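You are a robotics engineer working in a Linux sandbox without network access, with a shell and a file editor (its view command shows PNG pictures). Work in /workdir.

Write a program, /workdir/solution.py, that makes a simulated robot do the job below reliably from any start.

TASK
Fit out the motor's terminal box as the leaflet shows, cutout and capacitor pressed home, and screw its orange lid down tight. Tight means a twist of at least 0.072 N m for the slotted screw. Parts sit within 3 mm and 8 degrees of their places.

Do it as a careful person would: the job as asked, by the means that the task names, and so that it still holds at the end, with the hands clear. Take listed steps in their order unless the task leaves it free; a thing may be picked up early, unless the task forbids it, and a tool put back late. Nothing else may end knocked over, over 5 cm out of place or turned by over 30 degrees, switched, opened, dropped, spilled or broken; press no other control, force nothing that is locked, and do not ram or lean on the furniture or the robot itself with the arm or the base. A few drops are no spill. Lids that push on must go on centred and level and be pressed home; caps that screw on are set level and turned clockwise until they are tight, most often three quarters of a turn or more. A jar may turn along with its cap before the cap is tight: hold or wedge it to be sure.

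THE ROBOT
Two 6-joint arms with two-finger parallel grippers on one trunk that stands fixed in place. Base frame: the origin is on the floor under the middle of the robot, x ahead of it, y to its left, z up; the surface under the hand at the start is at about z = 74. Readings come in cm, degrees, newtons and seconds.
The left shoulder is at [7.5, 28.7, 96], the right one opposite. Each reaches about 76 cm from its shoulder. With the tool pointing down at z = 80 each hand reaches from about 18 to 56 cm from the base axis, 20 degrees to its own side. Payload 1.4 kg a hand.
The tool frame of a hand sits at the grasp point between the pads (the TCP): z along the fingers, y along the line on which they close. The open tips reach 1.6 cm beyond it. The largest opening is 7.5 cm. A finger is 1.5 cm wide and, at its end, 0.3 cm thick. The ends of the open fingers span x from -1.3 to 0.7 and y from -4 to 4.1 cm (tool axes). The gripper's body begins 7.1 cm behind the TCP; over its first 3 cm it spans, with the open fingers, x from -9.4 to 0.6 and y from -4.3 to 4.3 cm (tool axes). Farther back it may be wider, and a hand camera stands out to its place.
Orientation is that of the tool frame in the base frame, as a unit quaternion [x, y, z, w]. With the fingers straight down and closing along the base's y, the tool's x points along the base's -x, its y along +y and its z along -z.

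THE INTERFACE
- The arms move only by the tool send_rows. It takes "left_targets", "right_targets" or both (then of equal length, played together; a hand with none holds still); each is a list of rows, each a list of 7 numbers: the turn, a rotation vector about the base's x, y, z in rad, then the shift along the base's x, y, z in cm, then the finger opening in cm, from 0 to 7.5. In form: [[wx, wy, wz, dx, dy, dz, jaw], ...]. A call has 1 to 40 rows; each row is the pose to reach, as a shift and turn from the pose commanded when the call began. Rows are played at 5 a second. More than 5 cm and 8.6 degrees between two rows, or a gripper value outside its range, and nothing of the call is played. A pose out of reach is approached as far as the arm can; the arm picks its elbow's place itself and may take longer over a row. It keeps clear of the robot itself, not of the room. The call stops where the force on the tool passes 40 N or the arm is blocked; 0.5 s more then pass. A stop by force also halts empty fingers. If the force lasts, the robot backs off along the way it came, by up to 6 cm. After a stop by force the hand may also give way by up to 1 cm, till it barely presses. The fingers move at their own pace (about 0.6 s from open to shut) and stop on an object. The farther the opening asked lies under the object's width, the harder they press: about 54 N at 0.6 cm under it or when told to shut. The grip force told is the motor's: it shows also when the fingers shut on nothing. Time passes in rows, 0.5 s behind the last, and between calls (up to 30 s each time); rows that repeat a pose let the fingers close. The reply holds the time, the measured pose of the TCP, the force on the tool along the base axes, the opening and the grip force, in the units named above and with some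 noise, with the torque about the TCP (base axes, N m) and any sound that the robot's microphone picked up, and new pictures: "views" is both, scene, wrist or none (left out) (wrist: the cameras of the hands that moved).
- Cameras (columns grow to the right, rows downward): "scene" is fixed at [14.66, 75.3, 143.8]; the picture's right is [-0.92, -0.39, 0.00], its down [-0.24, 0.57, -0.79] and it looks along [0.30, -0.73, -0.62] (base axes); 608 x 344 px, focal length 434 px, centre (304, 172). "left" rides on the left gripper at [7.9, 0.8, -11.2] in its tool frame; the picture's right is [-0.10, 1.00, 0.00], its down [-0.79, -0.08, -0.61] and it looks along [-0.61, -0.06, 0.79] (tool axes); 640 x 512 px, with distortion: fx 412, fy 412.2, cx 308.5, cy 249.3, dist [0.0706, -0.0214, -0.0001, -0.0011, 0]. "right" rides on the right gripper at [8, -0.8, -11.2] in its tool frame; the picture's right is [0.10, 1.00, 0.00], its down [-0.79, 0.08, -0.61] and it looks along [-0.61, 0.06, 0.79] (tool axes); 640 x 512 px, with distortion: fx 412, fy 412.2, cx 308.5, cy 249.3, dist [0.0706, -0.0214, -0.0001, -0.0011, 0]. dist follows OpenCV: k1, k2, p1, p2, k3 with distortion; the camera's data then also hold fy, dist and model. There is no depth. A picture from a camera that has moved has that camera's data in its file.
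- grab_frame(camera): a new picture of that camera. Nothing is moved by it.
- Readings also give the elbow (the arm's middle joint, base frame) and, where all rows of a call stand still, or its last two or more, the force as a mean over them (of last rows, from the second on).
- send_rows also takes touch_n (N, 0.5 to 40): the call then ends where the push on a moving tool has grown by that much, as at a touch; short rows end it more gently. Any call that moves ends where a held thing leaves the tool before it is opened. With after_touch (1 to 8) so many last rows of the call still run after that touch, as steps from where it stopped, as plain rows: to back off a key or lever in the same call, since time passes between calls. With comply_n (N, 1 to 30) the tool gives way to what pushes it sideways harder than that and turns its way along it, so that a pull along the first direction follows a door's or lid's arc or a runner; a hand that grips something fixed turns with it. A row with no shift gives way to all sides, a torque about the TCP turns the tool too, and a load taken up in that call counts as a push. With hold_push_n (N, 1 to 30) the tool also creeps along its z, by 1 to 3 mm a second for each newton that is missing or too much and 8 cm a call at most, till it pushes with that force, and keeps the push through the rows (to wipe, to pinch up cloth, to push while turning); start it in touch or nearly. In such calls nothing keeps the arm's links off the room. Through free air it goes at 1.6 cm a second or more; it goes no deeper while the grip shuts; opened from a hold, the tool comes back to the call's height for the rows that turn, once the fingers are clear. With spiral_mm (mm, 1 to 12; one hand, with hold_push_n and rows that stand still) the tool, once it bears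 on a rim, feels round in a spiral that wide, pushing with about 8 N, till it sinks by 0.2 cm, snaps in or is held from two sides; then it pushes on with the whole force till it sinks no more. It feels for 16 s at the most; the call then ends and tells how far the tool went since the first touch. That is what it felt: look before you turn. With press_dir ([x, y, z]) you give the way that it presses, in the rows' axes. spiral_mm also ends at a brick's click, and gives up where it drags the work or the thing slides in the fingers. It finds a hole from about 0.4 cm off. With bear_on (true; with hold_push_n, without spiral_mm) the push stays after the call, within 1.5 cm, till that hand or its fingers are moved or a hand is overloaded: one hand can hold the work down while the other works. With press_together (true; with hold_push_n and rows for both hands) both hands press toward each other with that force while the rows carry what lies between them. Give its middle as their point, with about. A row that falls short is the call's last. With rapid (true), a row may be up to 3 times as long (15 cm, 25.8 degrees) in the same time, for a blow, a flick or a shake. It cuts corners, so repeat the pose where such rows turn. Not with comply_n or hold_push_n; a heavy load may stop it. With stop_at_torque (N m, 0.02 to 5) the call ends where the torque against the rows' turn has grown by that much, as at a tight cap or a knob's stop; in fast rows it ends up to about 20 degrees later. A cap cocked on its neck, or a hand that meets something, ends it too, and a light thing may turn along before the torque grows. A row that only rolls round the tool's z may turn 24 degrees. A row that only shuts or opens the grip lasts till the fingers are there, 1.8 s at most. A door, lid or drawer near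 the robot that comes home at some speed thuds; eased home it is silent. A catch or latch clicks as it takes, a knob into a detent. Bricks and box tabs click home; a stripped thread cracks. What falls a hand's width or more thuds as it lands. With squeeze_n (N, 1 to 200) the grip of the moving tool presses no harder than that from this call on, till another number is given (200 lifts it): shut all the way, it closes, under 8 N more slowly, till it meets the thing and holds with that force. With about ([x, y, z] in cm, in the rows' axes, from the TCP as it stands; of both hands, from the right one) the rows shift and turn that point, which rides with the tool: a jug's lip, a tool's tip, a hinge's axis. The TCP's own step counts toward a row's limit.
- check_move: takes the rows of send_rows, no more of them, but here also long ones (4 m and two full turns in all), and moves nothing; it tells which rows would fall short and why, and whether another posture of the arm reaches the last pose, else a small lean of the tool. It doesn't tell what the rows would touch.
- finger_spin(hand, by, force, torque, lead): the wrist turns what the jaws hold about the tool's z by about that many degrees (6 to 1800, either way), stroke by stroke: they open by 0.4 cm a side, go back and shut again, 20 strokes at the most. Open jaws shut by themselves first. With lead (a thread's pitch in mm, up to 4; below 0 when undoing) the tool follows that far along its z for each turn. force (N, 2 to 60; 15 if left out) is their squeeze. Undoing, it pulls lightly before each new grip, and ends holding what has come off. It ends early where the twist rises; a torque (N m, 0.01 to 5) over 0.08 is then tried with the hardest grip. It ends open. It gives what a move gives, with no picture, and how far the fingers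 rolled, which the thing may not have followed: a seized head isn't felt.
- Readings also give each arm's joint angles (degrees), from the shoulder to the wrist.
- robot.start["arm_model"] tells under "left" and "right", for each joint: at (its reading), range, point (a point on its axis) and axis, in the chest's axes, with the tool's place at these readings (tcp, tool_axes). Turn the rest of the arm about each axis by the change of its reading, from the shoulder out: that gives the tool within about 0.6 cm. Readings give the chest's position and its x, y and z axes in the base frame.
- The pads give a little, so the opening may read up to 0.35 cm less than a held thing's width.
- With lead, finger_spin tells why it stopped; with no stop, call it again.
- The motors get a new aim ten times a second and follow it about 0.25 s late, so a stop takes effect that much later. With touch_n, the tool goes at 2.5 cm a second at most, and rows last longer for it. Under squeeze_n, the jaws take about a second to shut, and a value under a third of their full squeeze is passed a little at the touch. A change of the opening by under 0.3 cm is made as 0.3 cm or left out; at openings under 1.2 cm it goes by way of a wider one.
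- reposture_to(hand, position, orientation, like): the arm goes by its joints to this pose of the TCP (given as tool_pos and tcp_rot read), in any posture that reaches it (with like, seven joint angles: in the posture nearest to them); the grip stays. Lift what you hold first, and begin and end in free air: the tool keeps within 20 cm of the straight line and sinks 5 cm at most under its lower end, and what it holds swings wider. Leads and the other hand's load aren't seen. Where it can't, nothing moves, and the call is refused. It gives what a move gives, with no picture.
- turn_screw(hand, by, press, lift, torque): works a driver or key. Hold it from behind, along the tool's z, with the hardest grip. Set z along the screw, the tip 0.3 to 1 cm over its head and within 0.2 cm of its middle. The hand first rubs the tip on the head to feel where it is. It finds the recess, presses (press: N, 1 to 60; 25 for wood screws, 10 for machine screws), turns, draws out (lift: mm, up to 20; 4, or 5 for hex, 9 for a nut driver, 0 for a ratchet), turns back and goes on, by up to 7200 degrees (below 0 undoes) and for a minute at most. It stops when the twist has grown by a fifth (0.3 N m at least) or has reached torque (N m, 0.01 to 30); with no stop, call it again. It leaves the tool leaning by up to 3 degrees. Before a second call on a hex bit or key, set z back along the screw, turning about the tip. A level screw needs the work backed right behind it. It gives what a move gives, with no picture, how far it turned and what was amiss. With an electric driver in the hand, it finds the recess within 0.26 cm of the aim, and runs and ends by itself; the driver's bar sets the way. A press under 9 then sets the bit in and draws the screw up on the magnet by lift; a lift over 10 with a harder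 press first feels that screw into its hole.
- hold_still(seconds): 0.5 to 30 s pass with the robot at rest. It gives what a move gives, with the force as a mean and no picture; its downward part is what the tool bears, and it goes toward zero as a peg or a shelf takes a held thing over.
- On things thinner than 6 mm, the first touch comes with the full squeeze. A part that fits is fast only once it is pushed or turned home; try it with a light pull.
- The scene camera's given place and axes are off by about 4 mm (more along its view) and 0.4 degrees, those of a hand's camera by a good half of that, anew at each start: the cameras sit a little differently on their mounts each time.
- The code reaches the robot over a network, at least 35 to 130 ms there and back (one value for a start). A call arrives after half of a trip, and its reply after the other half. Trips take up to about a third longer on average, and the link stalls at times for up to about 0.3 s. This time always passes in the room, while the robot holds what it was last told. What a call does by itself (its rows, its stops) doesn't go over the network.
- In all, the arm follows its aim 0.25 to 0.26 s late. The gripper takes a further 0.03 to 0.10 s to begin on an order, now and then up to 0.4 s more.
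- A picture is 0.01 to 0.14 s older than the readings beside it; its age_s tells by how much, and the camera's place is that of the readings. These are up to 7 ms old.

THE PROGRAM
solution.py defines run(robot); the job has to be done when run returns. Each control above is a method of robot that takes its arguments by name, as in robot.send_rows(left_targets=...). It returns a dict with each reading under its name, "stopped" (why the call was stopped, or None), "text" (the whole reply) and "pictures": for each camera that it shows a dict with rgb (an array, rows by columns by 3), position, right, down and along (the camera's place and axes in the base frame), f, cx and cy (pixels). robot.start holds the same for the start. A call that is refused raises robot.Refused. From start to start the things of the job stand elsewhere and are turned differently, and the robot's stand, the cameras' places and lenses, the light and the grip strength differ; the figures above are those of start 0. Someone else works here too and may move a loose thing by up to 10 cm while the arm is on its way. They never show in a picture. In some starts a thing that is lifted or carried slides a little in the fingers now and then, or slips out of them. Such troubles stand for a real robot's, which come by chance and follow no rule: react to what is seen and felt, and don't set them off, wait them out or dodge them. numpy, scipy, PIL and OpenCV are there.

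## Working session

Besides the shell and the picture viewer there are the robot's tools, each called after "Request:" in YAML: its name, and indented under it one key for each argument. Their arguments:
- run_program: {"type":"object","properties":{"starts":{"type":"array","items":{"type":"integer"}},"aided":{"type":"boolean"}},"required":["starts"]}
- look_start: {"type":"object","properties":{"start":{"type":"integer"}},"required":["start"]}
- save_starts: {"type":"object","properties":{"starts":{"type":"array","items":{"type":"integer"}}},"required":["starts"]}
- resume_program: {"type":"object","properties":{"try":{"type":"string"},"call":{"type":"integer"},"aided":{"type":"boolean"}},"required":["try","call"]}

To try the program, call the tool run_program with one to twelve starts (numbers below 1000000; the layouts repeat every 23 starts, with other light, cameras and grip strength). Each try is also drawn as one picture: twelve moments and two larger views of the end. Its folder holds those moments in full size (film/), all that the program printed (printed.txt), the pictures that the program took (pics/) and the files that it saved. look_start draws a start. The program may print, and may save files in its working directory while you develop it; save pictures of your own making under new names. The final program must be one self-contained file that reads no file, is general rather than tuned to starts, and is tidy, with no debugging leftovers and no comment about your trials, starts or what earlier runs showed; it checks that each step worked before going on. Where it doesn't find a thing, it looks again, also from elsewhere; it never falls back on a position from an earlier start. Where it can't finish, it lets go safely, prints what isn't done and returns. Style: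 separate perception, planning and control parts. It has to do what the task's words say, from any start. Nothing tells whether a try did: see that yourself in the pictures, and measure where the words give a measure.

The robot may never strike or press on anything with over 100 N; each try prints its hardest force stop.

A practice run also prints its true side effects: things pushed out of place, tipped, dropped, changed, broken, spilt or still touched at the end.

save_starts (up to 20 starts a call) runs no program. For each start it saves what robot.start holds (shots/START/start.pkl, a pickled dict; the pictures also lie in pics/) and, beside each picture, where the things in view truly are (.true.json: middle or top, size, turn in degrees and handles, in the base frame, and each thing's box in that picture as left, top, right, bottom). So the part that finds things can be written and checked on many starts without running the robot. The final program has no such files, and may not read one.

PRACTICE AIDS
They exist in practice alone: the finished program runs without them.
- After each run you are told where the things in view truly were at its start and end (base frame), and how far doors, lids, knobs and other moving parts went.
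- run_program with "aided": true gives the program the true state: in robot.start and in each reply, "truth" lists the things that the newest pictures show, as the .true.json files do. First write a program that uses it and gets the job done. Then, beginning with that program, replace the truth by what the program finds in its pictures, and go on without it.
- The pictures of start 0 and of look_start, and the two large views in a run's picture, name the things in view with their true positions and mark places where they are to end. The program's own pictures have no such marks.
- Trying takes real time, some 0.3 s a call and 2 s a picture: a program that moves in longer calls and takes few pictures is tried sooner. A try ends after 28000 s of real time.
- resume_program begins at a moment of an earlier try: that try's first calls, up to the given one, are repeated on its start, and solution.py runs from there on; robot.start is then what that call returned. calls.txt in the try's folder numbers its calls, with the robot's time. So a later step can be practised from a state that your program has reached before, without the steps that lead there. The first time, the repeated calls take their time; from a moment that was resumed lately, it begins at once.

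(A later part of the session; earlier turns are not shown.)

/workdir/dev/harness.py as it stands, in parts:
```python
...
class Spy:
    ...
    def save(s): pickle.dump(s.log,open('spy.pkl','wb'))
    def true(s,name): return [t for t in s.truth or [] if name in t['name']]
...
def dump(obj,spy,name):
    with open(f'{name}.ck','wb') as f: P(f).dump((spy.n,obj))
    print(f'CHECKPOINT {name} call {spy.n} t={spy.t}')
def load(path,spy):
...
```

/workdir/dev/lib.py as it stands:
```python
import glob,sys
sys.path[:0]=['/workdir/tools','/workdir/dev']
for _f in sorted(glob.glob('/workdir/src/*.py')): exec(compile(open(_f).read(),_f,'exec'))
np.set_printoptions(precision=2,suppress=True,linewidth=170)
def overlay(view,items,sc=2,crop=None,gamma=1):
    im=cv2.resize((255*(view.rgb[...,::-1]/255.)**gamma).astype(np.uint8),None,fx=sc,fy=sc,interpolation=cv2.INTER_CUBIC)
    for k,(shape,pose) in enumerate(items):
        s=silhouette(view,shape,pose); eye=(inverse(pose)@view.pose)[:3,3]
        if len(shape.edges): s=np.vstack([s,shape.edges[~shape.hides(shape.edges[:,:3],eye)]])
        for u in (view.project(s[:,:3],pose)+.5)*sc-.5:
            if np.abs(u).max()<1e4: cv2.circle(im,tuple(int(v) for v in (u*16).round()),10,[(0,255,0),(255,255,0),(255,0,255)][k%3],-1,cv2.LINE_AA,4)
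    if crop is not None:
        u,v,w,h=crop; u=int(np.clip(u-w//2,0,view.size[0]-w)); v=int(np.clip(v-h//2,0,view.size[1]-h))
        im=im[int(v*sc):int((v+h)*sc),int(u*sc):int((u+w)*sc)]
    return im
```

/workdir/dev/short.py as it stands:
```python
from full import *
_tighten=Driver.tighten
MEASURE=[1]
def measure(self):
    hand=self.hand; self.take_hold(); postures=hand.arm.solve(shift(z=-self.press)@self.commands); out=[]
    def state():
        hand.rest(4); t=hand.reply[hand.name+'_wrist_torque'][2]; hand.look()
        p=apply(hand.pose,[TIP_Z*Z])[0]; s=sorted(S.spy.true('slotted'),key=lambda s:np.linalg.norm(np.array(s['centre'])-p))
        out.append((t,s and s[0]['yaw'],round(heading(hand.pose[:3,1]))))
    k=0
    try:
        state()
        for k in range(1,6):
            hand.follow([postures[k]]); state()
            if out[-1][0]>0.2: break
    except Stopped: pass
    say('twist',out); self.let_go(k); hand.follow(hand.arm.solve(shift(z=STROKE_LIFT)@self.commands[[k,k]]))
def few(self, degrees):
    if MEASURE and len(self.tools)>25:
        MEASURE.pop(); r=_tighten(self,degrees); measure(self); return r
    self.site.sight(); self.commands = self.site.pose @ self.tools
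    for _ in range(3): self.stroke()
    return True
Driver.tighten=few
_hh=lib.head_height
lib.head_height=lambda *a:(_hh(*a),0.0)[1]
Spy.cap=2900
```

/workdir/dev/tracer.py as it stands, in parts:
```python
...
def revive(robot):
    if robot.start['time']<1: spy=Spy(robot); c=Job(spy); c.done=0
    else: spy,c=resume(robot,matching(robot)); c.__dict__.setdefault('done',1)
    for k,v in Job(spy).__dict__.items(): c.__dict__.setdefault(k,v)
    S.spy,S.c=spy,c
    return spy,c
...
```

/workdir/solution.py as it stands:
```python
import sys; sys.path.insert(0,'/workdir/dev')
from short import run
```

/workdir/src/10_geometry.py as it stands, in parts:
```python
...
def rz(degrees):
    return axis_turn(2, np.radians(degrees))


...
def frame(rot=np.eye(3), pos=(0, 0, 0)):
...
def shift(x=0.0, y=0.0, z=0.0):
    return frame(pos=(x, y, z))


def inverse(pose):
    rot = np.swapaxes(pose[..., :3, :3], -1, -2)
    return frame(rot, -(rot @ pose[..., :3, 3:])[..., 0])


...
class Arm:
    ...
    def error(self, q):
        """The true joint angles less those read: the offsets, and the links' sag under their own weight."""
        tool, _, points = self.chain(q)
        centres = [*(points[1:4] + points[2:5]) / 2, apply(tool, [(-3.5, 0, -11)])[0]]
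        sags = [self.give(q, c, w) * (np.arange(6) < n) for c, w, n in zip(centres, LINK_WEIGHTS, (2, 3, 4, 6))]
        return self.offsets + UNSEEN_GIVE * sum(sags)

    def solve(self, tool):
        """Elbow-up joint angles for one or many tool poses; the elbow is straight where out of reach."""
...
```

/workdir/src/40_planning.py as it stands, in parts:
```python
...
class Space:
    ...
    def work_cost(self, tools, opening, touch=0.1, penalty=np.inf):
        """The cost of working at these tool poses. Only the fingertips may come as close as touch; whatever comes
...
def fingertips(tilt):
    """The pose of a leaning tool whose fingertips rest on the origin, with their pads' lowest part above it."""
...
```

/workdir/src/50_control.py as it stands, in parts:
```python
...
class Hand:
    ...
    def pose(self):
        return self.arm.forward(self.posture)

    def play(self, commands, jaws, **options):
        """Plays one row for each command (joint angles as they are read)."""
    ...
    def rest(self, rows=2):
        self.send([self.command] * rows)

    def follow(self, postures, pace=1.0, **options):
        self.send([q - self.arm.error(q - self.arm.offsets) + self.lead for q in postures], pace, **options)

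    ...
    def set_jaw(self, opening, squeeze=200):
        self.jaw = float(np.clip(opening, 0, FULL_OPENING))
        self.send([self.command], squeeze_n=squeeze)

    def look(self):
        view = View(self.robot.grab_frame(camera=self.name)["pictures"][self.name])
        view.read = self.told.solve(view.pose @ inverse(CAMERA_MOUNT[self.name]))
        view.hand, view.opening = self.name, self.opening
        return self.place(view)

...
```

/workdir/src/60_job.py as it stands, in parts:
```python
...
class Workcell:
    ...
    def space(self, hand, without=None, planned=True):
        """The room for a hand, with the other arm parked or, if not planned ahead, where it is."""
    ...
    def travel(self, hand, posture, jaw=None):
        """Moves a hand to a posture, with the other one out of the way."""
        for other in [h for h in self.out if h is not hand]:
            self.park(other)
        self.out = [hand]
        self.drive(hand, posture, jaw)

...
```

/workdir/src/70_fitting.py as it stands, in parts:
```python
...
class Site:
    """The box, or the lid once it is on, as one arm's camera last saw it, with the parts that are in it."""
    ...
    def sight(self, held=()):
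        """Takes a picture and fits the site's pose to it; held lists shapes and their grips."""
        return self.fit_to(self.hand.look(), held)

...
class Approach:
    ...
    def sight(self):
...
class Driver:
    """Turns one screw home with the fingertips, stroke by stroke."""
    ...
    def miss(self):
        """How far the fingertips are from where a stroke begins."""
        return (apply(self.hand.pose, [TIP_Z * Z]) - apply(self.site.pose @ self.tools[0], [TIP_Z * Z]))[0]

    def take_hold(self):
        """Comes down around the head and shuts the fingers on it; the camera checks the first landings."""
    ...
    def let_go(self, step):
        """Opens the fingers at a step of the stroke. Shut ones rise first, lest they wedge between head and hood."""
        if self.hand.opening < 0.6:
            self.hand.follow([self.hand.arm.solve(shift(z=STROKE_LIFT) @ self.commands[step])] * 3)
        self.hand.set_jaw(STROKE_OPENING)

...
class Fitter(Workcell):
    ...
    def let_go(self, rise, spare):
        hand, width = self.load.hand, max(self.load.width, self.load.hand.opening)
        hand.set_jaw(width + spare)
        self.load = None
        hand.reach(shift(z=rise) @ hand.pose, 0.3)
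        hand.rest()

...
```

```bash
cd /workdir && grep -ln "torque" dev/exp*.py; ls runs | sed 's/_start.*//' | uniq -c | tr '\n' ';' | cut -c1-1200; echo; grep -l "finger_spin\|turn_screw" dev/*.py; for k in 187 191 196; do echo == $k; awk '/STROKES/{c++} c==1' runs/087_start$k/log.txt | grep -v TROUBLE | cut -c1-200 | sed 's/; the commanded.*//' | sed -n '12,44p'; done
```

```text
dev/exp10.py
dev/exp8.py
dev/exp9.py
      1 002;      1 004;      1 005;      1 006;      1 007;      1 008;      2 009;      2 010;      5 011;      2 013;      2 014;      1 015;      1 016;      1 017;      1 018;      1 019;      1 020;      1 021;      1 022;      1 023;      1 024;      1 025;      1 026;      2 027;     10 028;      1 029;      1 030;      1 031;      1 032;      1 033;      1 034;      1 035;      1 036;      1 037;      1 038;      1 039;      1 040;      1 041;      1 042;      1 043;      1 044;      1 045;      1 046;      1 047;      1 048;      1 049;      1 050;      1 051;      1 052;      4 053;     10 054;      9 055;      1 056;      1 057;      1 058;      1 059;      4 060;      1 061;      1 062;     12 063;     12 064;     12 065;     12 066;     12 067;      4 068;      1 069;     12 070;      1 071;      1 072;      1 073;     12 074;     12 075;      2 076;     12 077;      1 078;      1 079;      1 080;      1 081;      1 082;      1 083;      1 084;     12 085;     12 086;     12 087;

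== 187
 704 hold [-0.11  0.    0.05] 0.77 0.88 -> (135.0, False) [(0.4, -25), (0.3, 177), (0.4, -57)]
 711 hold [-0.09  0.05  0.07] 0.77 0.88 -> (135.0, False) [(0.4, -25), (0.3, 177), (0.4, -57)]
 718 hold [-0.06  0.05  0.09] 0.77 0.88 -> (135.0, False) [(0.4, -25), (0.3, 177), (0.4, -57)]
 725 hold [-0.11 -0.01  0.06] 0.77 0.88 -> (135.0, False) [(0.4, -25), (0.3, 177), (0.4, -57)]
 732 hold [-0.13 -0.04  0.06] 0.77 0.88 -> (135.0, False) [(0.4, -25), (0.3, 177), (0.4, -57)]
 739 hold [-0.04  0.09  0.12] 0.74 0.88 -> (135.0, False) [(0.4, -25), (0.3, 177), (0.4, -57)]
 746 hold [-0.09 -0.    0.05] 0.75 0.88  [747 t=1429.9] stopped in row 6 (left hand): the torque grew by the amount asked
 -> (20.0, True) [(0.4, -25), (0.3, 177), (0.4, -57)]
 753 hold [-0.05  0.07  0.06] 0.77 0.88  [754 t=1442.3] stopped in row 8 (left hand): the held thing left the tool
 -> (0.0, False) [(0.4, -25), (-0.1, -63), (0.4, -57)]
 761 hold [-0.06  0.02  0.05] 0.77 0.88  [762 t=1456.0] stopped in row 10 (left hand): the held thing left the tool
 -> (0.0, False) [(0.4, -25), (-0.1, -67), (0.4, -57)]
 769 hold [-0.07  0.05  0.11] 0.77 0.89  [770 t=1470.2] stopped in row 8 (left hand): the held thing left the tool
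 -> (0.0, False) [(0.4, -25), (-0.1, -69), (0.4, -57)]
 777 hold [-0.07  0.02  0.06] 0.77 0.88  [778 t=1484.2] stopped in row 8 (left hand): the held thing left the tool
 -> (0.0, False) [(0.4, -25), (-0.1, -70), (0.4, -57)]
 785 hold [-0.07  0.04  0.06] 0.77 0.88  [786 t=1498.0] stopped in row 9 (left hand): the held thing left the tool
 -> (0.0, False) [(0.4, -25), (-0.1, -70), (0.4, -57)]
 793 hold [-0.08  0.06  0.04] 0.77 0.88  [794 t=1511.7] stopped in row 8 (left hand): the held thing left the tool
 -> (0.0, False) [(0.4, -25), (-0.1, -70), (0.4, -57)]
 801 hold [-0.01  0.18  0.1 ] 0.77 0.87  [802 t=1525.5] stopped in row 7 (left hand): the held thing left the tool
 -> (0.0, False) [(0.4, -25), (-0.1, -71), (0.4, -57)]
 809 hold [-0.06  0.1   0.08] 0.77 0.88  [810 t=1539.2] stopped in row 9 (left hand): the held thing left the tool
 -> (0.0, False) [(0.4, -25), (-0.1, -71), (0.4, -57)]
 817 hold [-0.11 -0.07  0.1 ] 0.77 0.88  [818 t=1552.8] stopped in row 7 (left hand): the torque grew by the amount asked
 -> (30.0, True) [(0.4, -25), (-0.1, -71), (0.4, -57)]
 824 hold [-0.06  0.04  0.09] 0.77 0.87  [825 t=1565.0] stopped in row 9 (left hand): the held thing left the tool
 -> (0.0, False) [(0.4, -25), (-0.1, -72), (0.4, -57)]
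 832 hold [-0.08  0.06  0.09] 0.77 0.88  [833 t=1579.9] stopped in row 9 (left hand): the held thing left the tool
 -> (0.0, False) [(0.4, -25), (-0.1, -72), (0.4, -57)]
 840 hold [-0.07  0.06  0.07] 0.77 0.87  [841 t=1594.3] stopped in row 9 (left hand): the held thing left the tool
 -> (0.0, False) [(0.4, -25), (-0.1, -72), (0.4, -57)]
 848 hold [-0.07  0.03  0.09] 0.77 0.87  [849 t=1608.6] stopped in row 9 (left hand): the held thing left the tool
== 191
 790 hold [-0.08  0.01  0.11] 0.75 0.86 -> (135.0, False) [(0.4, -58), (0.3, 159), (0.4, -23)]
 797 hold [-0.06 -0.03  0.14] 0.75 0.86 -> (135.0, False) [(0.4, -58), (0.3, 159), (0.4, -23)]
 804 hold [-0.04 -0.02  0.14] 0.75 0.86 -> (135.0, False) [(0.4, -58), (0.3, 159), (0.4, -23)]
 811 hold [-0.14 -0.13  0.14] 0.75 0.86 -> (135.0, False) [(0.4, -58), (0.3, 159), (0.4, -23)]
 818 hold [-0.03  0.04  0.11] 0.75 0.86 -> (135.0, False) [(0.4, -58), (0.3, 159), (0.4, -23)]
 825 hold [-0.04  0.04  0.13] 0.75 0.86 -> (135.0, False) [(0.4, -58), (0.3, 159), (0.4, -23)]
 832 hold [-0.03  0.05  0.12] 0.72 0.86  [833 t=1653.1] stopped in row 8 (left hand): the torque grew by the amount asked
 -> (35.0, True) [(0.4, -58), (0.3, 159), (0.4, -23)]
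 839 hold [-0.11 -0.04  0.15] 0.75 0.86  [840 t=1666.7] stopped in row 11 (left hand): the held thing left the tool
 -> (0.0, False) [(0.4, -58), (-0.1, -77), (0.4, -23)]
 847 hold [-0.08  0.02  0.15] 0.75 0.85  [848 t=1682.5] stopped in row 11 (left hand): the held thing left the tool
 -> (0.0, False) [(0.4, -58), (-0.1, -79), (0.4, -23)]
 855 hold [-0.05  0.    0.15] 0.75 0.87  [856 t=1697.2] stopped in row 10 (left hand): the held thing left the tool
 -> (0.0, False) [(0.4, -58), (-0.1, -80), (0.4, -23)]
 863 hold [-0.03  0.07  0.12] 0.75 0.86  [864 t=1712.7] stopped in row 10 (left hand): the held thing left the tool
 -> (0.0, False) [(0.4, -58), (-0.1, -80), (0.4, -23)]
 871 hold [-0.08  0.06  0.14] 0.75 0.86  [872 t=1728.4] stopped in row 11 (left hand): the held thing left the tool
 -> (0.0, False) [(0.4, -58), (-0.1, -81), (0.4, -23)]
 879 hold [-0.06  0.02  0.14] 0.75 0.85  [880 t=1744.3] stopped in row 11 (left hand): the held thing left the tool
 -> (0.0, False) [(0.4, -58), (-0.1, -81), (0.4, -23)]
 887 hold [-0.11  0.07  0.13] 0.75 0.86  [888 t=1760.5] stopped in row 10 (left hand): the held thing left the tool
 -> (0.0, False) [(0.4, -58), (-0.1, -82), (0.4, -23)]
 895 hold [-0.07  0.02  0.13] 0.75 0.86  [896 t=1775.6] stopped in row 11 (left hand): the held thing left the tool
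 -> (0.0, False) [(0.4, -58), (-0.1, -83), (0.4, -23)]
 903 hold [-0.06  0.05  0.13] 0.75 0.87  [904 t=1791.9] stopped in row 11 (left hand): the held thing left the tool
 -> (0.0, False) [(0.4, -58), (-0.1, -84), (0.4, -23)]
 911 hold [0.03 0.19 0.12] 0.75 0.88  [912 t=1804.6] stopped in row 3 (left hand): the torque grew by the amount asked
 -> (5.0, True) [(0.4, -58), (-0.1, -84), (0.4, -23)]
 918 hold [-0.11 -0.02  0.11] 0.75 0.87  [919 t=1814.1] stopped in row 2 (left hand): the torque grew by the amount asked
 -> (0.0, True) [(0.4, -58), (-0.1, -85), (0.4, -23)]
 925 hold [-0.06 -0.    0.08] 0.75 0.87[950 t=1849] head -0.058251575610128725 [(-4.3, -5.5, -0.1, 0, -85.0), (4.3, -5.5, 0.4, 0, -23.0)]
CHECKPOINT s10 call 950 t=1848.9
[950 t=1849] ===== tighten the screw in hole 4
== 196
 701 hold [-0.05 -0.06  0.12] 0.78 0.83 -> (160.0, False) [(0.1, -41), (0.4, 68), (0.4, -17), (0.4, -77)]
 708 hold [-0.06  0.01  0.12] 0.76 0.83 -> (160.0, False) [(0.1, -41), (0.4, 68), (0.4, -17), (0.4, -77)]
 715 hold [-0.06  0.06  0.13] 0.78 0.83 -> (160.0, False) [(0.1, -41), (0.4, 68), (0.4, -17), (0.4, -77)]
 722 hold [-0.04  0.04  0.13] 0.76 0.83 -> (160.0, False) [(0.1, -41), (0.4, 68), (0.4, -17), (0.4, -77)]
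 729 hold [-0.06  0.02  0.12] 0.78 0.83  [730 t=1500.0] stopped in row 19 (right hand): the held thing left the tool
 -> (0.0, False) [(0.1, -41), (0.4, 68), (0.4, -17), (0.4, -77)]
 737 hold [-0.01  0.07  0.1 ] 0.78 0.79  [738 t=1518.9] stopped in row 19 (right hand): the held thing left the tool
 -> (0.0, False) [(-0.1, -122), (0.4, 68), (0.4, -17), (0.4, -77)]
 745 hold [-0.03  0.01  0.15] 0.78 0.83  [746 t=1535.1] stopped in row 9 (right hand): the torque grew by the amount asked
 -> (35.0, True) [(-0.1, -124), (0.4, 68), (0.4, -17), (0.4, -77)]
 752 hold [-0.04  0.04  0.12] 0.76 0.82  [753 t=1549.6] stopped in row 15 (right hand): the held thing left the tool
 -> (0.0, False) [(-0.1, -129), (0.4, 68), (0.4, -17), (0.4, -77)]
 760 hold [-0.01 -0.02  0.11] 0.76 0.85  [761 t=1568.6] stopped in row 20 (right hand): the held thing left the tool
 -> (0.0, False) [(-0.1, -130), (0.4, 68), (0.4, -17), (0.4, -77)]
 769 hold [-0.07  0.13  0.14] 0.76 0.81  [770 t=1586.7] stopped in row 12 (right hand): the held thing left the tool
 -> (0.0, False) [(-0.1, -130), (0.4, 68), (0.4, -17), (0.4, -77)]
 777 hold [ 0.03 -0.04  0.12] 0.76 0.82  [778 t=1603.5] stopped in row 16 (right hand): the held thing left the tool
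 -> (0.0, False) [(-0.1, -131), (0.4, 68), (0.4, -17), (0.4, -77)]
 785 hold [0.02 0.14 0.07] 0.76 0.85  [786 t=1621.6] stopped in row 16 (right hand): the held thing left the tool
 -> (0.0, False) [(-0.1, -132), (0.4, 68), (0.4, -17), (0.4, -77)]
 793 hold [-0.01  0.04  0.11] 0.76 0.80  [794 t=1639.4] stopped in row 16 (right hand): the held thing left the tool
 -> (0.0, False) [(-0.1, -133), (0.4, 68), (0.4, -17), (0.4, -77)]
 801 hold [0.02 0.01 0.06] 0.76 0.86  [802 t=1652.5] stopped in row 2 (right hand): the torque grew by the amount asked
 -> (5.0, True) [(-0.1, -134), (0.4, 68), (0.4, -17), (0.4, -77)]
 808 hold [ 0.04 -0.12  0.11] 0.76 0.81  [809 t=1667.4] stopped in row 20 (right hand): the held thing left the tool
 -> (0.0, False) [(-0.1, -134), (0.4, 68), (0.4, -17), (0.4, -77)]
 817 hold [-0.01  0.09  0.13] 0.76 0.83  [818 t=1685.4] stopped in row 13 (right hand): the held thing left the tool
 -> (0.0, False) [(-0.1, -135), (0.4, 68), (0.4, -17), (0.4, -77)]
 825 hold [ 0.01 -0.01  0.13] 0.76 0.83  [826 t=1702.6] stopped in row 16 (right hand): the held thing left the tool
 -> (0.0, False) [(-0.1, -135), (0.4, 68), (0.4, -17), (0.4, -77)]
 833 hold [ 0.06 -0.01  0.12] 0.73 0.88  [835 t=1723.6] stopped in row 2 (right hand): the held thing left the tool
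 -> (0.0, False) [(-0.1, -136), (0.4, 68), (0.4, -17), (0.4, -77)]
 843 hold [-0.01  0.06  0.11] 0.73 0.87  [844 t=1742.5] stopped in row 14 (right hand): the held thing left the tool
```

```bash
cd /workdir && for k in 8 9 10; do echo "=== exp$k"; cat dev/exp$k.py | cut -c1-220; done; grep -l "torque\| tq" runs/0[0-4]*/printed.txt | head -20
```

```text
=== exp8
from exp7 import *
def run(robot):
    spy=Spy(robot)
    try:
        w=load('/workdir/runs/021_start4/off.ck',spy); i,k,mv,g,lid=w.now; h=w.hands['right']; sp=space(w,h,i); best=[]
        for tilt in range(-45,46,5):
            y,c,q=ranges(sp,apply(lid,[HOLES[k]+(0,0,LID_PLATE)])[0],tilt); n,s=longest(np.isfinite(c)); best.append((n,tilt,s))
        print([(5*n-5,t) for n,t,s in best]); n,tilt,s=max(best); lo,hi=5*s,5*(s+n-1); print(lo,hi,tilt)
        def at(yaw,z=0): return frame(rz(yaw),apply(lid,[HOLES[k]+(0,0,LID_PLATE+z)])[0])@pinch(tilt)
        def err(yaw): return (h.pose-at(yaw))[:3,3]
        h.jaw=2.0; h.lead*=0; travel(w,h,h.arm.solve(at(hi,1.5)),None,i)
        v=h.look(); f=fit_shape(v,LID.shape,lid,belief(1,.5),(10,6,4,3,2)); print(f.share,tw(inverse(lid)@f.pose)); lid=f.pose; save_overlay('a0',v,[(LID.shape,lid)])
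        h.settle(at(hi,.5),(.1,.1,.15)); h.reach(at(hi,.15))
        for n in range(10):
            h.set_jaw(0,20); e=err(hi); o=h.opening
            h.follow(h.arm.solve(np.array([at(y,.15) for y in np.linspace(hi,lo,9)[1:]]))); hold(h,1); e2=err(lo); tq=h.reply['right_wrist_torque']
            if n in(0,9): save_overlay(f'b{n}',h.look(),[(LID.shape,lid)],at(lo)[:3,3],160,3)
            h.set_jaw(1.7)
            h.follow(h.arm.solve(np.array([at(y,.15) for y in np.linspace(lo,hi,9)[1:]]))); v=h.look()
            if n in(0,9): save_overlay(f'c{n}',v,[(LID.shape,lid)],at(lo)[:3,3],160,3)
            print(n,spy.t,o,e,e2,tq,seen(spy,w))
        w.now=(i,k,lid,tilt,lo,hi); dump(w,spy,'turn')
    except Exception: traceback.print_exc()
    spy.save()
=== exp9
from exp7 import *
def play(h,rows,**o):
    origin=h.told.forward(h.command)
    T=[[*log_rot(t[:3,:3]@origin[:3,:3].T),*(t[:3,3]-origin[:3,3]),j] for t,j in ((h.told.forward(q-h.arm.offsets+h.lead),j) for q,j in rows)]
    h.take(h.robot.send_rows(**{h.name+'_targets':np.array(T).tolist()},**o)); h.command=rows[-1][0]-h.arm.offsets+h.lead; h.jaw=rows[-1][1]
    if h.reply['stopped']: raise Trouble(h.reply['stopped'])
def run(robot):
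    spy=Spy(robot)
    try:
        w=load('/workdir/runs/022_start4/turn.ck',spy); i,k,lid,tilt,lo,hi=w.now; h=w.hands['right']
        def at(yaw,z=0): return frame(rz(yaw),apply(lid,[HOLES[k]+(0,0,LID_PLATE+z)])[0])@pinch(tilt)
        h.take(spy.start); spy.n=224; h.command=h.arm.solve(at(lo,.05))-h.arm.offsets+h.lead
        Q=h.arm.solve(np.array([at(y,-0.3) for y in np.linspace(hi,lo,9)]))
        first=False
        for n in range(23,42):
            rows=([] if first else [(Q[-1],1.7)]+[(q,1.7) for q in Q[-2::-1]])+[(Q[0],1.7),(Q[0],0)]+[(q,0) for q in Q[1:]]+[(Q[-1],0)]*2; first=False
            play(h,rows,squeeze_n=20); s=''
            if True: v=h.look(); s=seen(spy,w)
            if s: print(n,spy.t,h.opening,h.reply['right_gripper_force'],(h.pose-at(lo))[:3,3],h.reply['right_wrist_torque'],s)
        save_overlay('b',v,[(LID.shape,lid)],at(lo)[:3,3],160,3)
        dump(w,spy,'turn')
    except Exception: traceback.print_exc()
    spy.save()
=== exp10
from exp9 import *
HEAD=Shape([SCREW.shape.solids[0]],[],.07)
def run(robot):
    spy=Spy(robot)
    try:
        w=load('/workdir/runs/022_start4/turn.ck',spy); i,k,lid,tilt,lo,hi=w.now; h=w.hands['right']
        h.take(spy.start); spy.n=233; h.command=h.read.copy(); h.lead=np.zeros(6); h.jaw=1.8
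        hole=apply(lid,[HOLES[k]+(0,0,LID_PLATE)])[0]
        def at(yaw,z=0): return frame(rz(yaw),hole+(0,0,z))@pinch(tilt)
        def tq(): hold(h,4); return np.array(h.reply['right_wrist_torque'])
        h.set_jaw(1.8); h.reach(at(lo,.4))
        for n,(sq,lim) in enumerate(((0,.03),(0,.06),(15,.15),(15,.08),(200,.3),(200,.2),(200,.14),(200,.1),(200,.07))):
            h.settle(at(75,.4),(.06,.06,.2),4); v=h.look()
            f=fit_shape(v,LID.shape,lid,belief(1,.5),(6,4,3,2)); hole=apply(f.pose,[HOLES[k]+(0,0,LID_PLATE)])[0]
            fh=fit_shape(v,HEAD,frame(f.pose[:3,:3],hole),belief(.1,(.1,.1,.1)),(5,3,2,2))
            if n<0: print('lid',tw(inverse(lid)@f.pose),'head',fh.share,fh.pose[:3,3]-hole); save_overlay('a',v,[(LID.shape,f.pose),(HEAD,fh.pose)],hole,120,5)
            h.settle(at(75,.25),(.06,.06,.2),4); h.reach(at(75,-.35)); e=(h.pose-at(75))[:3,3]; h.set_jaw(0 if sq else 1.8,sq or 200); t0=tq(); o=h.opening; gf=h.reply['right_gripper_force']
            try: h.follow(h.arm.solve(np.array([at(y,-.35) for y in np.linspace(75,50,13)[1:]])),stop_at_torque=lim)
            except Trouble as x: pass
            print('  now',h.reply['right_wrist_torque'],heading(-h.pose[:3,0]).round(1))
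            t1=tq(); e1=(h.pose-at(55))[:3,3]; a=heading(-h.pose[:3,0]); o1=h.opening; v=h.look(); save_overlay(f'b{n}',v,[],hole,120,5)
            h.set_jaw(1.8); t2=tq(); print(sq,lim,o,o1,gf,e,e1,round(a-heading(-h.pose[:3,0]),1),'tq',t0,t1,t2,seen(spy,w)); h.reach(at(55,.4))
    except Exception: traceback.print_exc()
    spy.save()
runs/004_start0/printed.txt
runs/007_start0/printed.txt
runs/025_start4/printed.txt
runs/026_start4/printed.txt
```

```bash
cd /workdir && for r in 024 025 026; do echo "== $r"; cut -c1-260 runs/${r}_start4/printed.txt | head -40; done
```

```text
== 024
23 511.9 0.77 39.8 [0.33 0.16 0.09] [-0.08, 0.03, -0.04] [([54.8, -5.6, 88.5], 0, 53.0)]
24 517.4 0.81 15.6 [0.3  0.17 0.09] [0.02, -0.05, 0.02] [([54.8, -5.6, 88.5], 0, -7.0)]
25 523.9 0.7 38.7 [0.37 0.19 0.1 ] [0.07, 0.02, 0.01] [([54.8, -5.6, 88.5], 0, -67.0)]
26 529.9 0.68 39.5 [0.34 0.21 0.1 ] [0.03, 0.05, 0.07] [([54.8, -5.6, 88.5], 0, -117.0)]
  [233 t=535.6] stopped in row 18 (right hand): the held thing left the tool; the commanded pose is now the measured one
Traceback (most recent call last):
  File "/workdir/dev/exp9.py", line 17, in run
    play(h,rows,squeeze_n=20); s=''
    ~~~~^^^^^^^^^^^^^^^^^^^^^
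  File "/workdir/dev/exp9.py", line 6, in play
    if h.reply['stopped']: raise Trouble(h.reply['stopped'])
                           ^^^^^^^^^^^^^^^^^^^^^^^^^^^^^^^^^
lib.Trouble: stopped in row 18 (right hand): the held thing left the tool; the commanded pose is now the measured one
== 025
lid [-0.3   0.09 -0.5   0.1  -0.15 -0.02] head 1.0 [-0.01  0.02  0.03]
8 0.81 0.81 10.5 [0.14 0.04 0.08] [0.17 0.23 0.07] 0.3 tq [-0.01  0.04  0.02] [0.01 0.07 0.04] [ 0.03  0.05 -0.01] [([54.8, -5.6, 88.5], 0, -119.0)]
15 0.77 0.79 25.5 [ 0.1  -0.01  0.07] [0.02 0.24 0.09] 0.1 tq [-0.01  0.03 -0.01] [0.03 0.   0.06] [0.03 0.05 0.03] [([54.8, -5.6, 88.5], 0, -119.0)]
15 0.77 0.77 37.2 [-0.03 -0.02  0.08] [-0.02  0.18  0.08] 0.0 tq [-0.04  0.05  0.04] [0.04 0.02 0.05] [0.05 0.05 0.03] [([54.8, -5.6, 88.5], 0, -119.0)]
25 0.77 0.79 24.4 [-0.01 -0.04  0.06] [-0.04  0.2   0.08] 0.4 tq [-0.01 -0.01 -0.02] [0.01 0.06 0.03] [0.02 0.02 0.03] [([54.8, -5.6, 88.5], 0, -119.0)]
25 0.77 0.77 42.8 [-0.02  0.13  0.16] [-0.02  0.22  0.1 ] -0.2 tq [ 0.02 -0.02  0.05] [0.   0.03 0.01] [0.01 0.06 0.02] [([54.8, -5.6, 88.5], 0, -119.0)]
  [312 t=618.7] stopped in row 4 (right hand): the held thing left the tool; the commanded pose is now the measured one
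the right arm was stopped (stopped in row 4 (right hand): the held thing left the tool; the commanded pose is now the measured one)
200 0.75 0.0 57.0 [-0.    0.04  0.04] [ 0.13 -0.29  0.3 ] -0.1 tq [0.01 0.02 0.  ] [-0.04  0.03  0.  ] [-0.02 -0.03 -0.01] [([54.8, -5.5, 88.5], 0, -119.0)]
200 0.75 0.75 56.7 [-0.02  0.04  0.04] [-0.08  0.19  0.06] 0.5 tq [-0.01 -0.03  0.  ] [ 0.03 -0.02  0.08] [0.02 0.04 0.01] [([54.8, -5.5, 88.5], 0, -126.0)]
== 026
  now [0.05, 0.02, 0.02] 50.9
0 0.03 1.83 1.8 0.3 [-0.02  0.01  0.08] [0.28 0.07 0.09] -0.0 tq [-0.05  0.04  0.01] [0.   0.02 0.04] [-0.02  0.06  0.03] [([54.8, -5.6, 88.5], 0, -119.0)]
  now [0.03, 0.03, 0.03] 50.2
0 0.06 1.83 1.83 0.2 [0.01 0.02 0.05] [ 0.06  0.34 -0.07] -0.0 tq [-0.05  0.02  0.01] [0.03 0.02 0.04] [0.04 0.04 0.03] [([54.8, -5.6, 88.5], 0, -119.0)]
  now [-0.02, -0.01, 0.04] 50.5
15 0.15 0.77 0.77 34.7 [-0.02 -0.03  0.09] [-0.1   0.26  0.09] -0.0 tq [-0.04  0.05  0.02] [0.04 0.02 0.05] [0.01 0.05 0.02] [([54.8, -5.6, 88.5], 0, -119.0)]
  [284 t=598.9] stopped in row 3 (right hand): the torque grew by the amount asked; the commanded pose is now the measured one
  now [0.04, -0.08, 0.0] 73.4
15 0.08 0.77 0.77 33.0 [-0.01 -0.07  0.07] [0.13 0.08 0.1 ] -0.0 tq [ 0.   -0.02  0.  ] [ 0.01 -0.02  0.05] [ 0.   -0.01  0.  ] [([54.8, -5.6, 88.5], 0, -119.0)]
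  now [-0.08, 0.0, 0.08] 50.4
200 0.3 0.75 0.75 56.8 [ 0.   -0.03  0.06] [-0.12  0.19  0.05] -0.0 tq [-0.07  0.01  0.02] [0.   0.07 0.07] [0.01 0.06 0.03] [([54.8, -5.6, 88.5], 0, -119.0)]
  now [-0.03, 0.07, 0.13] 50.6
200 0.2 0.75 0.75 56.7 [0.01 0.12 0.09] [-0.19  0.21  0.08] 0.3 tq [-0.04 -0.03 -0.01] [-0.05  0.06  0.02] [-0.03  0.06  0.02] [([54.8, -5.6, 88.5], 0, -120.0)]
  [328 t=649.1] stopped in row 3 (right hand): the torque grew by the amount asked; the commanded pose is now the measured one
  now [0.04, 0.06, -0.02] 71.7
200 0.14 0.75 0.75 56.8 [0.11 0.05 0.07] [0.08 0.11 0.09] -0.4 tq [0.01 0.03 0.03] [-0.02 -0.02  0.02] [ 0.01 -0.02  0.02] [([54.8, -5.6, 88.5], 0, -123.0)]
  [343 t=664.3] stopped in row 3 (right hand): the torque grew by the amount asked; the commanded pose is now the measured one
  now [0.03, 0.02, 0.06] 74.5
200 0.1 0.75 0.75 57.4 [0.07 0.01 0.06] [0.12 0.1  0.11] -0.1 tq [0.01 0.13 0.01] [-0.03 -0.03  0.01] [ 0.03  0.04 -0.03] [([54.8, -5.6, 88.5], 0, -124.0)]
  [361 t=682.3] stopped in row 2 (right hand): the torque grew by the amount asked; the commanded pose is now the measured one
  now [0.05, 0.02, -0.03] 73.5
200 0.07 0.75 0.75 56.8 [ 0.04 -0.09  0.07] [ 0.11 -0.    0.09] -0.2 tq [-0.02  0.04 -0.01] [ 0.06 -0.03 -0.01] [0.   0.04 0.01] [([54.8, -5.6, 88.5], 0, -124.0)]
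```

```bash
cd /workdir && grep -n "^FINGER\|^TIP_Z\|^BODY\|^PAD" -A2 src/*.py | cut -c1-220 | head -30; grep -n "def fingertips" -A12 src/40_planning.py; grep -n "def lowest_point" -A6 src/*.py; grep -n "def finger_shape" -A12 src/*.py; cat dev/part.py; cat tools/mode.sh; grep -n "CHECKPOINT" runs/087_start187/log.txt runs/087_start196/log.txt runs/087_start185/log.txt| tail -14; cat dev/harness.py | sed -n 1,90p | cut -c1-200
```

```text
src/20_shapes.py:124:FINGER = np.array([(1.5, -0.52, 0.57, 0.25), (0.1, -1.85, 0.6, 0.49), (-1.3, -3.06, 0.6, 0.75), (-5.0, -5.7, 0.6, 2.3)])
src/20_shapes.py:125:FINGER_ROOT = np.array([FINGER[-1], (-7.1, -9.2, 0.7, 2.7)])
src/20_shapes.py:126:TIP_Z, FULL_OPENING = FINGER[0, 0], 7.5
src/20_shapes.py-127-HEEL = 0.45  # how far a fingertip's solid back corner stands out from the one that is seen
src/20_shapes.py-128-CAMERA_MOUNT = {
--
src/35_finding.py:7:BODY_ROW = 368
src/35_finding.py-8-ARM_SPREAD = np.r_[np.radians([0.6, 0.6, 0.6, 3.0, 3.0, 3.0]), 0.3, 0.3, 0.2]
src/35_finding.py-9-
650:def fingertips(tilt):
651-    """The pose of a leaning tool whose fingertips rest on the origin, with their pads' lowest part above it."""
652-    rot = DOWN @ ry(tilt)
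653-    corners = np.array([(x, 0, z) for z, *edges, _ in FINGER[:2] for x in edges]) @ rot.T
654-    along = np.interp(tilt, (-45, -20, -8, 0, 8, 20, 43), (0.57, 0.4, 0.2, 0, -0.3, -0.5, -0.8))
655-    pad = rot @ (along, 0, np.interp(tilt, (20, 43), (TIP_Z, 1.2)))
656-    return frame(rot, (-pad[0], 0, -corners[:, 2].min()))
657-
658-
659-def plan_press(spaces, top, newtons, opening, yaws):
660-    """The arm and the tool's pose for pressing on a pose's origin; None if there is none. At a yaw of zero the
661-    fingers close along the pose's y."""
662-    tools = top @ np.array([frame(rz(yaw)) @ fingertips(tilt) for yaw in yaws for tilt in range(-40, 31, 5)])
src/20_shapes.py:142:def lowest_point(tool, opening):
src/20_shapes.py-143-    """The height of the fingertips' lowest corner."""
src/20_shapes.py-144-    return apply(tool, finger_shape(opening).points)[:, 2].min() - HEEL * max(tool[2, 0], 0)
src/20_shapes.py-145-
src/20_shapes.py-146-
src/20_shapes.py-147-def brick(half_x, half_y, half_z, radius):
src/20_shapes.py-148-    """A cuboid with rounded edges, and the lines along the middles of these."""
src/20_shapes.py:134:def finger_shape(opening, sections=FINGER):
src/20_shapes.py-135-    def corners(side, z, back, front, thickness):
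src/20_shapes.py-136-        return [(x, side * (opening / 2 + y), z) for x in (back, front) for y in (max(0, -0.03 * z), thickness)]
src/20_shapes.py-137-
src/20_shapes.py-138-    pairs = list(zip(sections[:-1], sections[1:]))
src/20_shapes.py-139-    return Shape([corners(side, *a) + corners(side, *b) for side in (-1, 1) for a, b in pairs], spacing=0.12)
src/20_shapes.py-140-
src/20_shapes.py-141-
src/20_shapes.py-142-def lowest_point(tool, opening):
src/20_shapes.py-143-    """The height of the fingertips' lowest corner."""
src/20_shapes.py-144-    return apply(tool, finger_shape(opening).points)[:, 2].min() - HEEL * max(tool[2, 0], 0)
src/20_shapes.py-145-
src/20_shapes.py-146-
import short, full, json
def run(robot):
    full.Spy.cap=robot.start['time']+json.load(open('/workdir/tmp/part.json'))['cap']
    full.run(robot,json.load(open('/workdir/tmp/part.json'))['stop'])
#!/bin/bash
printf "import sys; sys.path.insert(0,'/workdir/dev')\nfrom $1 import run\n" > /workdir/solution.py
runs/087_start185/log.txt:3:CHECKPOINT survey call 65 t=131.4
runs/087_start185/log.txt:17:CHECKPOINT s1 call 104 t=201.2
runs/087_start185/log.txt:51:CHECKPOINT s2 call 169 t=295.6
runs/087_start185/log.txt:74:CHECKPOINT s3 call 246 t=425.3
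runs/087_start185/log.txt:93:CHECKPOINT s4 call 304 t=523.5
runs/087_start185/log.txt:108:CHECKPOINT s5 call 345 t=592.0
runs/087_start185/log.txt:131:CHECKPOINT s6 call 405 t=703.5
runs/087_start185/log.txt:147:CHECKPOINT s7 call 442 t=770.5
runs/087_start185/log.txt:163:CHECKPOINT s8 call 481 t=842.5
runs/087_start185/log.txt:181:CHECKPOINT s9 call 524 t=918.8
runs/087_start185/log.txt:206:CHECKPOINT s10 call 670 t=1288.9
runs/087_start185/log.txt:213:CHECKPOINT s11 call 701 t=1354.0
runs/087_start185/log.txt:220:CHECKPOINT s12 call 738 t=1455.9
runs/087_start185/log.txt:227:CHECKPOINT s13 call 770 t=1524.2
import lib, pickle, io, os, time, json
from lib import *
class Spy:
    """wraps the robot: counts calls, logs replies, keeps the truth"""
    cap=4400
    def __init__(s,robot,n=0):
        s.r=robot; s.start=robot.start; s.n=n; s.log=[]; s.Refused=robot.Refused; s.truth=robot.start.get('truth'); s.t=robot.start.get('time',0); s.last=robot.start; s.tag=''; s.all={}
    def __getattr__(s,k):
        f=getattr(s.r,k)
        def call(**kw):
            if s.t>Spy.cap: raise TimeoutError(f'cap at {s.t}')
            r=f(**kw); s.n+=1
            if r.get('pictures') and 'truth' in r: s.truth=r['truth']; s.all.update({(t['name'],tuple(np.round(t['centre']))):t for t in s.truth})
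            s.t=r.get('time',s.t); s.last=r
            extra=note(r)
            if extra and k!='grab_frame': print(f'  [{s.n} t={s.t}] {extra[:260]}')
            q={a:b for a,b in r.items() if a not in ('pictures','truth')}
            s.log.append((s.n,k,kw,q,s.tag))
            return r
        return call
    def save(s): pickle.dump(s.log,open('spy.pkl','wb'))
    def true(s,name): return [t for t in s.truth or [] if name in t['name']]
def note(r):
    return ' | '.join(l for l in r['text'].split('\n') if l.strip() and not any(l.startswith(p) for p in ('time:','left_','right_','chest','stops so far','left joints','right joints')))
BYNAME={p.name:p for p in PARTS}
class P(pickle.Pickler):
    def persistent_id(s,o): return 'robot' if isinstance(o,Spy) else o.name if isinstance(o,Part) else None
def dump(obj,spy,name):
    with open(f'{name}.ck','wb') as f: P(f).dump((spy.n,obj))
    print(f'CHECKPOINT {name} call {spy.n} t={spy.t}')
def load(path,spy):
    class U(pickle.Unpickler):
        def persistent_load(s,i): return spy if i=='robot' else BYNAME[i]
    n,obj=U(open(path,'rb')).load()
    if spy: spy.n=n
    for k,v in dict(lid_slip=0.0,astray=False,impostors=[]).items(): obj.__dict__.setdefault(k,v)
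    for h in obj.hands.values(): h.__dict__.setdefault('misses',[])
    obj.__dict__.setdefault('raked',[])
    cl=getattr(obj,'clutter',None)
    if cl is not None and 'known' in cl.__dict__: cl.explained={MOTOR: cl.__dict__.pop('known')}
    if cl is not None: cl.explained=dict(zip([MOTOR,*list(cl.explained)[1:]],cl.explained.values()))
    return obj
def spylog(run):
    L=pickle.load(open(f'/workdir/runs/{run}/spy.pkl','rb'))
    for e in L:
        for p in e[3].get('pictures',{}).values(): p['rgb']=cv2.imdecode(p['rgb'],1)
    return L
def save_overlay(name,view,items,centre=None,size=200,sc=3):
    crop=None if centre is None else (*view.project(np.array([centre]))[0],size,size)
    cv2.imwrite(f'{name}.jpg',overlay(view,items,sc if crop else 1,crop,.65))
def true_box(spy):
    m=spy.true('motor')[0]; return frame(rz(m['yaw']+90),[*m['centre'][:2],88.6])@shift(0,.9,0)
def resume(robot,path):
    spy=Spy(robot); c=load(path,spy)
    for h in c.hands.values(): h.take(spy.start)
    return spy,c
def checkpoints():
    import glob,re
    out=[]
    for p in sorted(glob.glob('/workdir/runs/*/printed.txt')+glob.glob('/workdir/runs/*/log.txt'),reverse=True):
        if int(p.split('/')[-2][:3])>=53:
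            for name,n,t in re.findall(r'CHECKPOINT (\S+) call (\d+) t=([\d.]+)',open(p).read()):
                if os.path.exists(os.path.dirname(p)+'/'+name+'.ck'): out.append((p.split('/')[-2],name,int(n),float(t)))
    return out
def surveyed(n):
    r=[c for c in checkpoints() if c[0].endswith(f'_start{n}') and c[1]=='survey'][0]; return load(f'/workdir/runs/{r[0]}/survey.ck',None)
def matching(robot):
    for r,name,n,t in sorted(checkpoints(),key=lambda c:abs(c[3]-robot.start['time']))[:6]:
        c=load(f'/workdir/runs/{r}/{name}.ck',None)
        if all(np.allclose(h.reply[k+'_tool_pos'],robot.start[k+'_tool_pos'],atol=.4) for k,h in c.hands.items()): return f'/workdir/runs/{r}/{name}.ck'
SHAPES={'BOX':BOX,'CLOSED':closed_box(0.0),'WALLS':WALLS,'HEAD':HEAD,**{p.name+' shape':p.shape for p in PARTS}}
class Light(pickle.Pickler):
    def persistent_id(s,o):
        if isinstance(o,Part): return ('part',o.name)
        if isinstance(o,Shape): return next((('shape',k) for k,v in SHAPES.items() if v is o),None)
        if isinstance(o,View) and hasattr(o,'call'): return ('view',{k:v for k,v in o.__dict__.items() if k not in('rgb','blind')})
@functools.lru_cache(None)
def pic_files(run):
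    calls=[int(l.split()[0]) for l in open(f'/workdir/runs/{run}/calls.txt') if 'grab_frame' in l]
    files=sorted((p for p in glob.glob(f'/workdir/runs/{run}/pics/*.png') if not os.path.basename(p).startswith('000')),key=lambda p:int(os.path.basename(p).split('_')[0]))
    return dict(zip(calls[::-1],files[::-1]))
def rebuild_view(run,d):
    v=View.__new__(View); v.__dict__.update(d); v.rgb=cv2.imread(pic_files(run)[v.call])[...,::-1].copy()
    v.blind=v.paint(finger_shape(v.opening,np.vstack([FINGER,FINGER_ROOT[1:]])),v.tool,3); v.blind[BODY_ROW:]=True
    return v
def records(run,name,calls=None):
    """(call, args, truth) of the recorded perception calls"""
    class U(pickle.Unpickler):
        def persistent_load(s,i): return BYNAME[i[1]] if i[0]=='part' else SHAPES[i[1]] if i[0]=='shape' else rebuild_view(run,i[1])
    with open(f'/workdir/runs/{run}/records.pkl','rb') as f:
```

```bash
cd /workdir && grep -n "STIFF\|def give" -A1 src/10_geometry.py | head -20; grep -n "CHECKPOINT s1[0-3]\|STROKES\|head" runs/087_start187/log.txt | cut -c1-200; grep -n "CHECKPOINT s1[0-3]\|STROKES\|head" runs/087_start194/log.txt | cut -c1-200; cat > dev/t52.py <<'EOF'
from harness import *
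for run in ('087_start187','087_start194'):
  c=load(f'/workdir/runs/{run}/s10.ck',None)
  hole=(c.box@c.holes[0])[:3,3]; print(hole,[ (p.name,s[:3,3]) for p,s in c.placed if p is SCREW])
  c.placed=[e for e in c.placed if e is not None and not (e[0] is SCREW and np.allclose(e[1][:2,3],c.holes[0][:2,3]))]
  for h in c.hands.values():
    sp=c.space(h)
    for tilt in (10,0,-10,-20,-30,-40):
        yaws=np.arange(360,0,-5); tools=frame(rz(yaws),hole)@fingertips(tilt)
        cost=sum(sp.work_cost(shift(z=z)@tools,STROKE_OPENING,0.1) for z in (0.3,STROKE_LIFT))
        print(h.name,tilt,''.join('#' if np.isfinite(x) else '.' for x in cost))
EOF
cd dev && python t52.py
```

```text
123:JOINT_STIFFNESS = np.array([80.0, 80.0, 80.0, 10.0, 10.0, 10.0])
124-LINK_WEIGHTS, UNSEEN_GIVE = (14.0, 10.0, 8.5, 8.0), 0.065
--
157:    def give(self, q, point, newtons):
158-        """How far the joints give when a point of the tool pushes down with this force."""
--
160:        return -newtons * np.cross(axes, point - points)[..., 2] / 100 / JOINT_STIFFNESS
161-
212:[626 t=1090] STROKES ('left', 140, -45)
339:[1051 t=1948] head 0.1072971043227966 [(4.3, -5.5, 0.4, 0, -25.0), (-4.3, -5.5, -0.1, 0, -87.0), (-4.3, 5.5, 0.4, 0, -57.0)]
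342:[1053 t=1951] STROKES ('left', 140, -45)
352:[1084 t=2011] head None [(4.3, -5.5, 0.4, 0, -25.0), (-4.3, -5.5, -0.1, 0, -103.0), (-4.3, 5.5, 0.4, 0, -57.0)]
353:CHECKPOINT s10 call 1084 t=2011.1
355:[1084 t=2011] STROKES ('left', 80, -14)
359:[1112 t=2078] head 0.5008652872093364 [(4.3, -5.5, 0.4, 0, -25.0), (-4.3, -5.5, -0.1, 0, -103.0), (-4.3, 5.5, 0.4, 0, -57.0), (4.3, 5.5, 0.3, 0, -6.0)]
360:CHECKPOINT s11 call 1112 t=2078.0
362:[1112 t=2078] STROKES ('left', 170, -45)
366:[1146 t=2169] head 0.33443286823246865 [(4.3, -5.5, 0.4, 0, -25.0), (-4.3, -5.5, -0.1, 0, -103.0), (-4.3, 5.5, 0.3, 0, -178.0), (4.3, 5.5, 0.3, 0, -6.0)]
367:CHECKPOINT s12 call 1146 t=2168.7
369:[1146 t=2169] STROKES ('left', 75, -19)
375:[1181 t=2243] head None [(4.3, -5.5, 0.3, 0, 177.0), (-4.3, -5.5, -0.1, 0, -103.0), (-4.3, 5.5, 0.3, 0, -178.0), (4.3, 5.5, 0.3, 0, -6.0)]
376:CHECKPOINT s13 call 1181 t=2243.0
267:[749 t=1401] STROKES ('right', 165, -45)
290: 881 hold [0.08 0.07 0.14] 0.73 0.85[905 t=1808] head 0.1014513025882735 [(-4.3, -5.5, -0.1, 0, -105.0), (-4.3, 5.5, 0.4, 0, -139.0), (4.3, 5.5, 0.4, 0, -156.0)]
291:CHECKPOINT s10 call 905 t=1808.2
293:[905 t=1808] STROKES ('left', 45, -45)
297:[935 t=1872] head 0.5747088285479549 [(-4.3, -5.5, -0.1, 0, -104.0), (-4.3, 5.5, 0.4, 0, -139.0), (4.3, -5.5, 0.4, 0, 10.0), (4.3, 5.5, 0.4, 0, 87.0)]
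298:CHECKPOINT s11 call 935 t=1872.3
300:[935 t=1872] STROKES ('left', 170, -45)
304:[970 t=1972] head 0.33243192514520103 [(-4.3, -5.5, -0.1, 0, -104.0), (-4.3, 5.5, 0.3, 0, 84.0), (4.3, 5.5, 0.4, 0, 87.0)]
305:CHECKPOINT s12 call 970 t=1972.5
307:[970 t=1972] STROKES ('right', 55, -50)
311:[999 t=2037] head None [(-4.3, -5.5, -0.1, 0, -104.0), (-4.3, 5.5, 0.3, 0, 84.0), (4.3, -5.5, 0.3, 0, -123.0), (4.3, 5.5, 0.4, 0, 87.0)]
312:CHECKPOINT s13 call 999 t=2037.1
[46.16 14.47 89.  ] [('screw', array([-4.3 ,  5.47,  0.96])), ('screw', array([ 4.3 , -5.53,  0.96])), ('screw', array([4.3 , 5.47, 0.96])), ('screw', array([-4.3 , -5.53,  0.45]))]
left 10 ..................###########...........................................
left 0 ...........#....#############...........................................
left -10 .........#..##....##########....................................##......
left -20 .......#..##..........####...................................########...
left -30 ......########.............................................#############
left -40 ##############............................................##############
right 10 ........................................................................
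right 0 ........................................................................
right -10 ........................................................................
right -20 ........................................................................
right -30 ........................................................................
right -40 ......................................................#################.
[46.14 -5.54 89.  ] [('screw', array([ 4.3 , -5.49,  0.96])), ('screw', array([-4.3 ,  5.51,  0.96])), ('screw', array([4.3 , 5.51, 0.96])), ('screw', array([-4.3 , -5.49,  0.45]))]
left 10 ........................................................................
left 0 ........................................................................
left -10 ........................................................................
left -20 ........................................................................
left -30 .......#######.......................................................###
left -40 ##############.....................................................#####
right 10 ................###.......................##....#.......................
right 0 .................#........................##............................
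right -10 ................................................................##......
right -20 ...........#..................................................#######...
right -30 .......#####.....................................####.......############
right -40 ###########.......................................######################
```

```bash
cd /workdir && cat > dev/exp31.py <<'EOF'
from full import *
def run(robot):
    Spy.cap=1e9
    try:
        spy,c=revive(robot); hand=c.hands['left']; H=c.holes[0]
        c.placed=[e for e in c.placed if not (e[0] is SCREW and np.allclose(e[1][:2,3],H[:2,3]))]
        hole=(c.box@H)[:3,3]; yaws=np.arange(360,0,-5)[18:29]
        yaws=np.arange(yaws[0],yaws[-1]-.1,-2.5)
        tools=frame(rz(yaws),hole)@fingertips(0)
        c.travel(hand,hand.arm.solve(shift(z=STROKE_LIFT+1)@tools[0]),STROKE_OPENING)
        site=Site(c,hand); site.sight()
        def yaw():
            hand.look(); s=sorted(spy.true('slotted'),key=lambda s:np.linalg.norm(np.array(s['centre'])-hole)); return s and s[0]['yaw']
        D={1:Driver(site,inverse(c.box)@tools),-1:Driver(site,inverse(c.box)@tools[::-1])}
        for d in D.values(): d.commands=site.pose@d.tools
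        def go(way,lim,grip=True,squeeze=200):
            d=D[way]; d.take_hold()
            if not grip: hand.set_jaw(STROKE_OPENING)
            elif squeeze<200: hand.set_jaw(STROKE_OPENING); hand.set_jaw(0,squeeze); hand.rest(3)
            m=d.miss(); o=hand.opening; gf=hand.reply['left_gripper_force']; P=hand.arm.solve(shift(z=-d.press)@d.commands); why='-'
            try: hand.play([q-hand.arm.error(q-hand.arm.offsets) for q in P[1:]],[hand.jaw]*(len(P)-1),stop_at_torque=lim)
            except Stopped as s: why=str(s)[11:18]+str(s)[32:45]
            k=int(np.argmin(np.linalg.norm(P-hand.posture,axis=1))); tq=hand.reply['left_wrist_torque'][2]; lag=np.degrees(hand.command-hand.read)[5]
            d.let_go(k); hand.follow(hand.arm.solve(shift(z=STROKE_LIFT)@d.commands[[k,k,10]]))
            say(way,lim,squeeze if grip else 'open',m[2].round(2),o,gf,why,2.5*k,tq,lag.round(1),'yaw',yaw())
        say(yaw())
        go(1,0.03,False)
        for lim in (0.06,0.08,0.1,0.12,0.15,0.2): go(1,lim)
        for lim in (0.06,0.08,0.1,0.12,0.15,0.2,0.3,0.3,0.3): go(-1,lim)
        for lim in (0.03,0.03,0.03,0.05,0.05,0.07,0.07,0.09,0.09,0.12,0.12,0.15,0.2,0.3,0.3): go(1,lim)
        dump(c,spy,'x')
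    except Exception: say(traceback.format_exc(limit=-3))
    spy.save()
EOF
tools/mode.sh exp31
```

```text
(no output)
```

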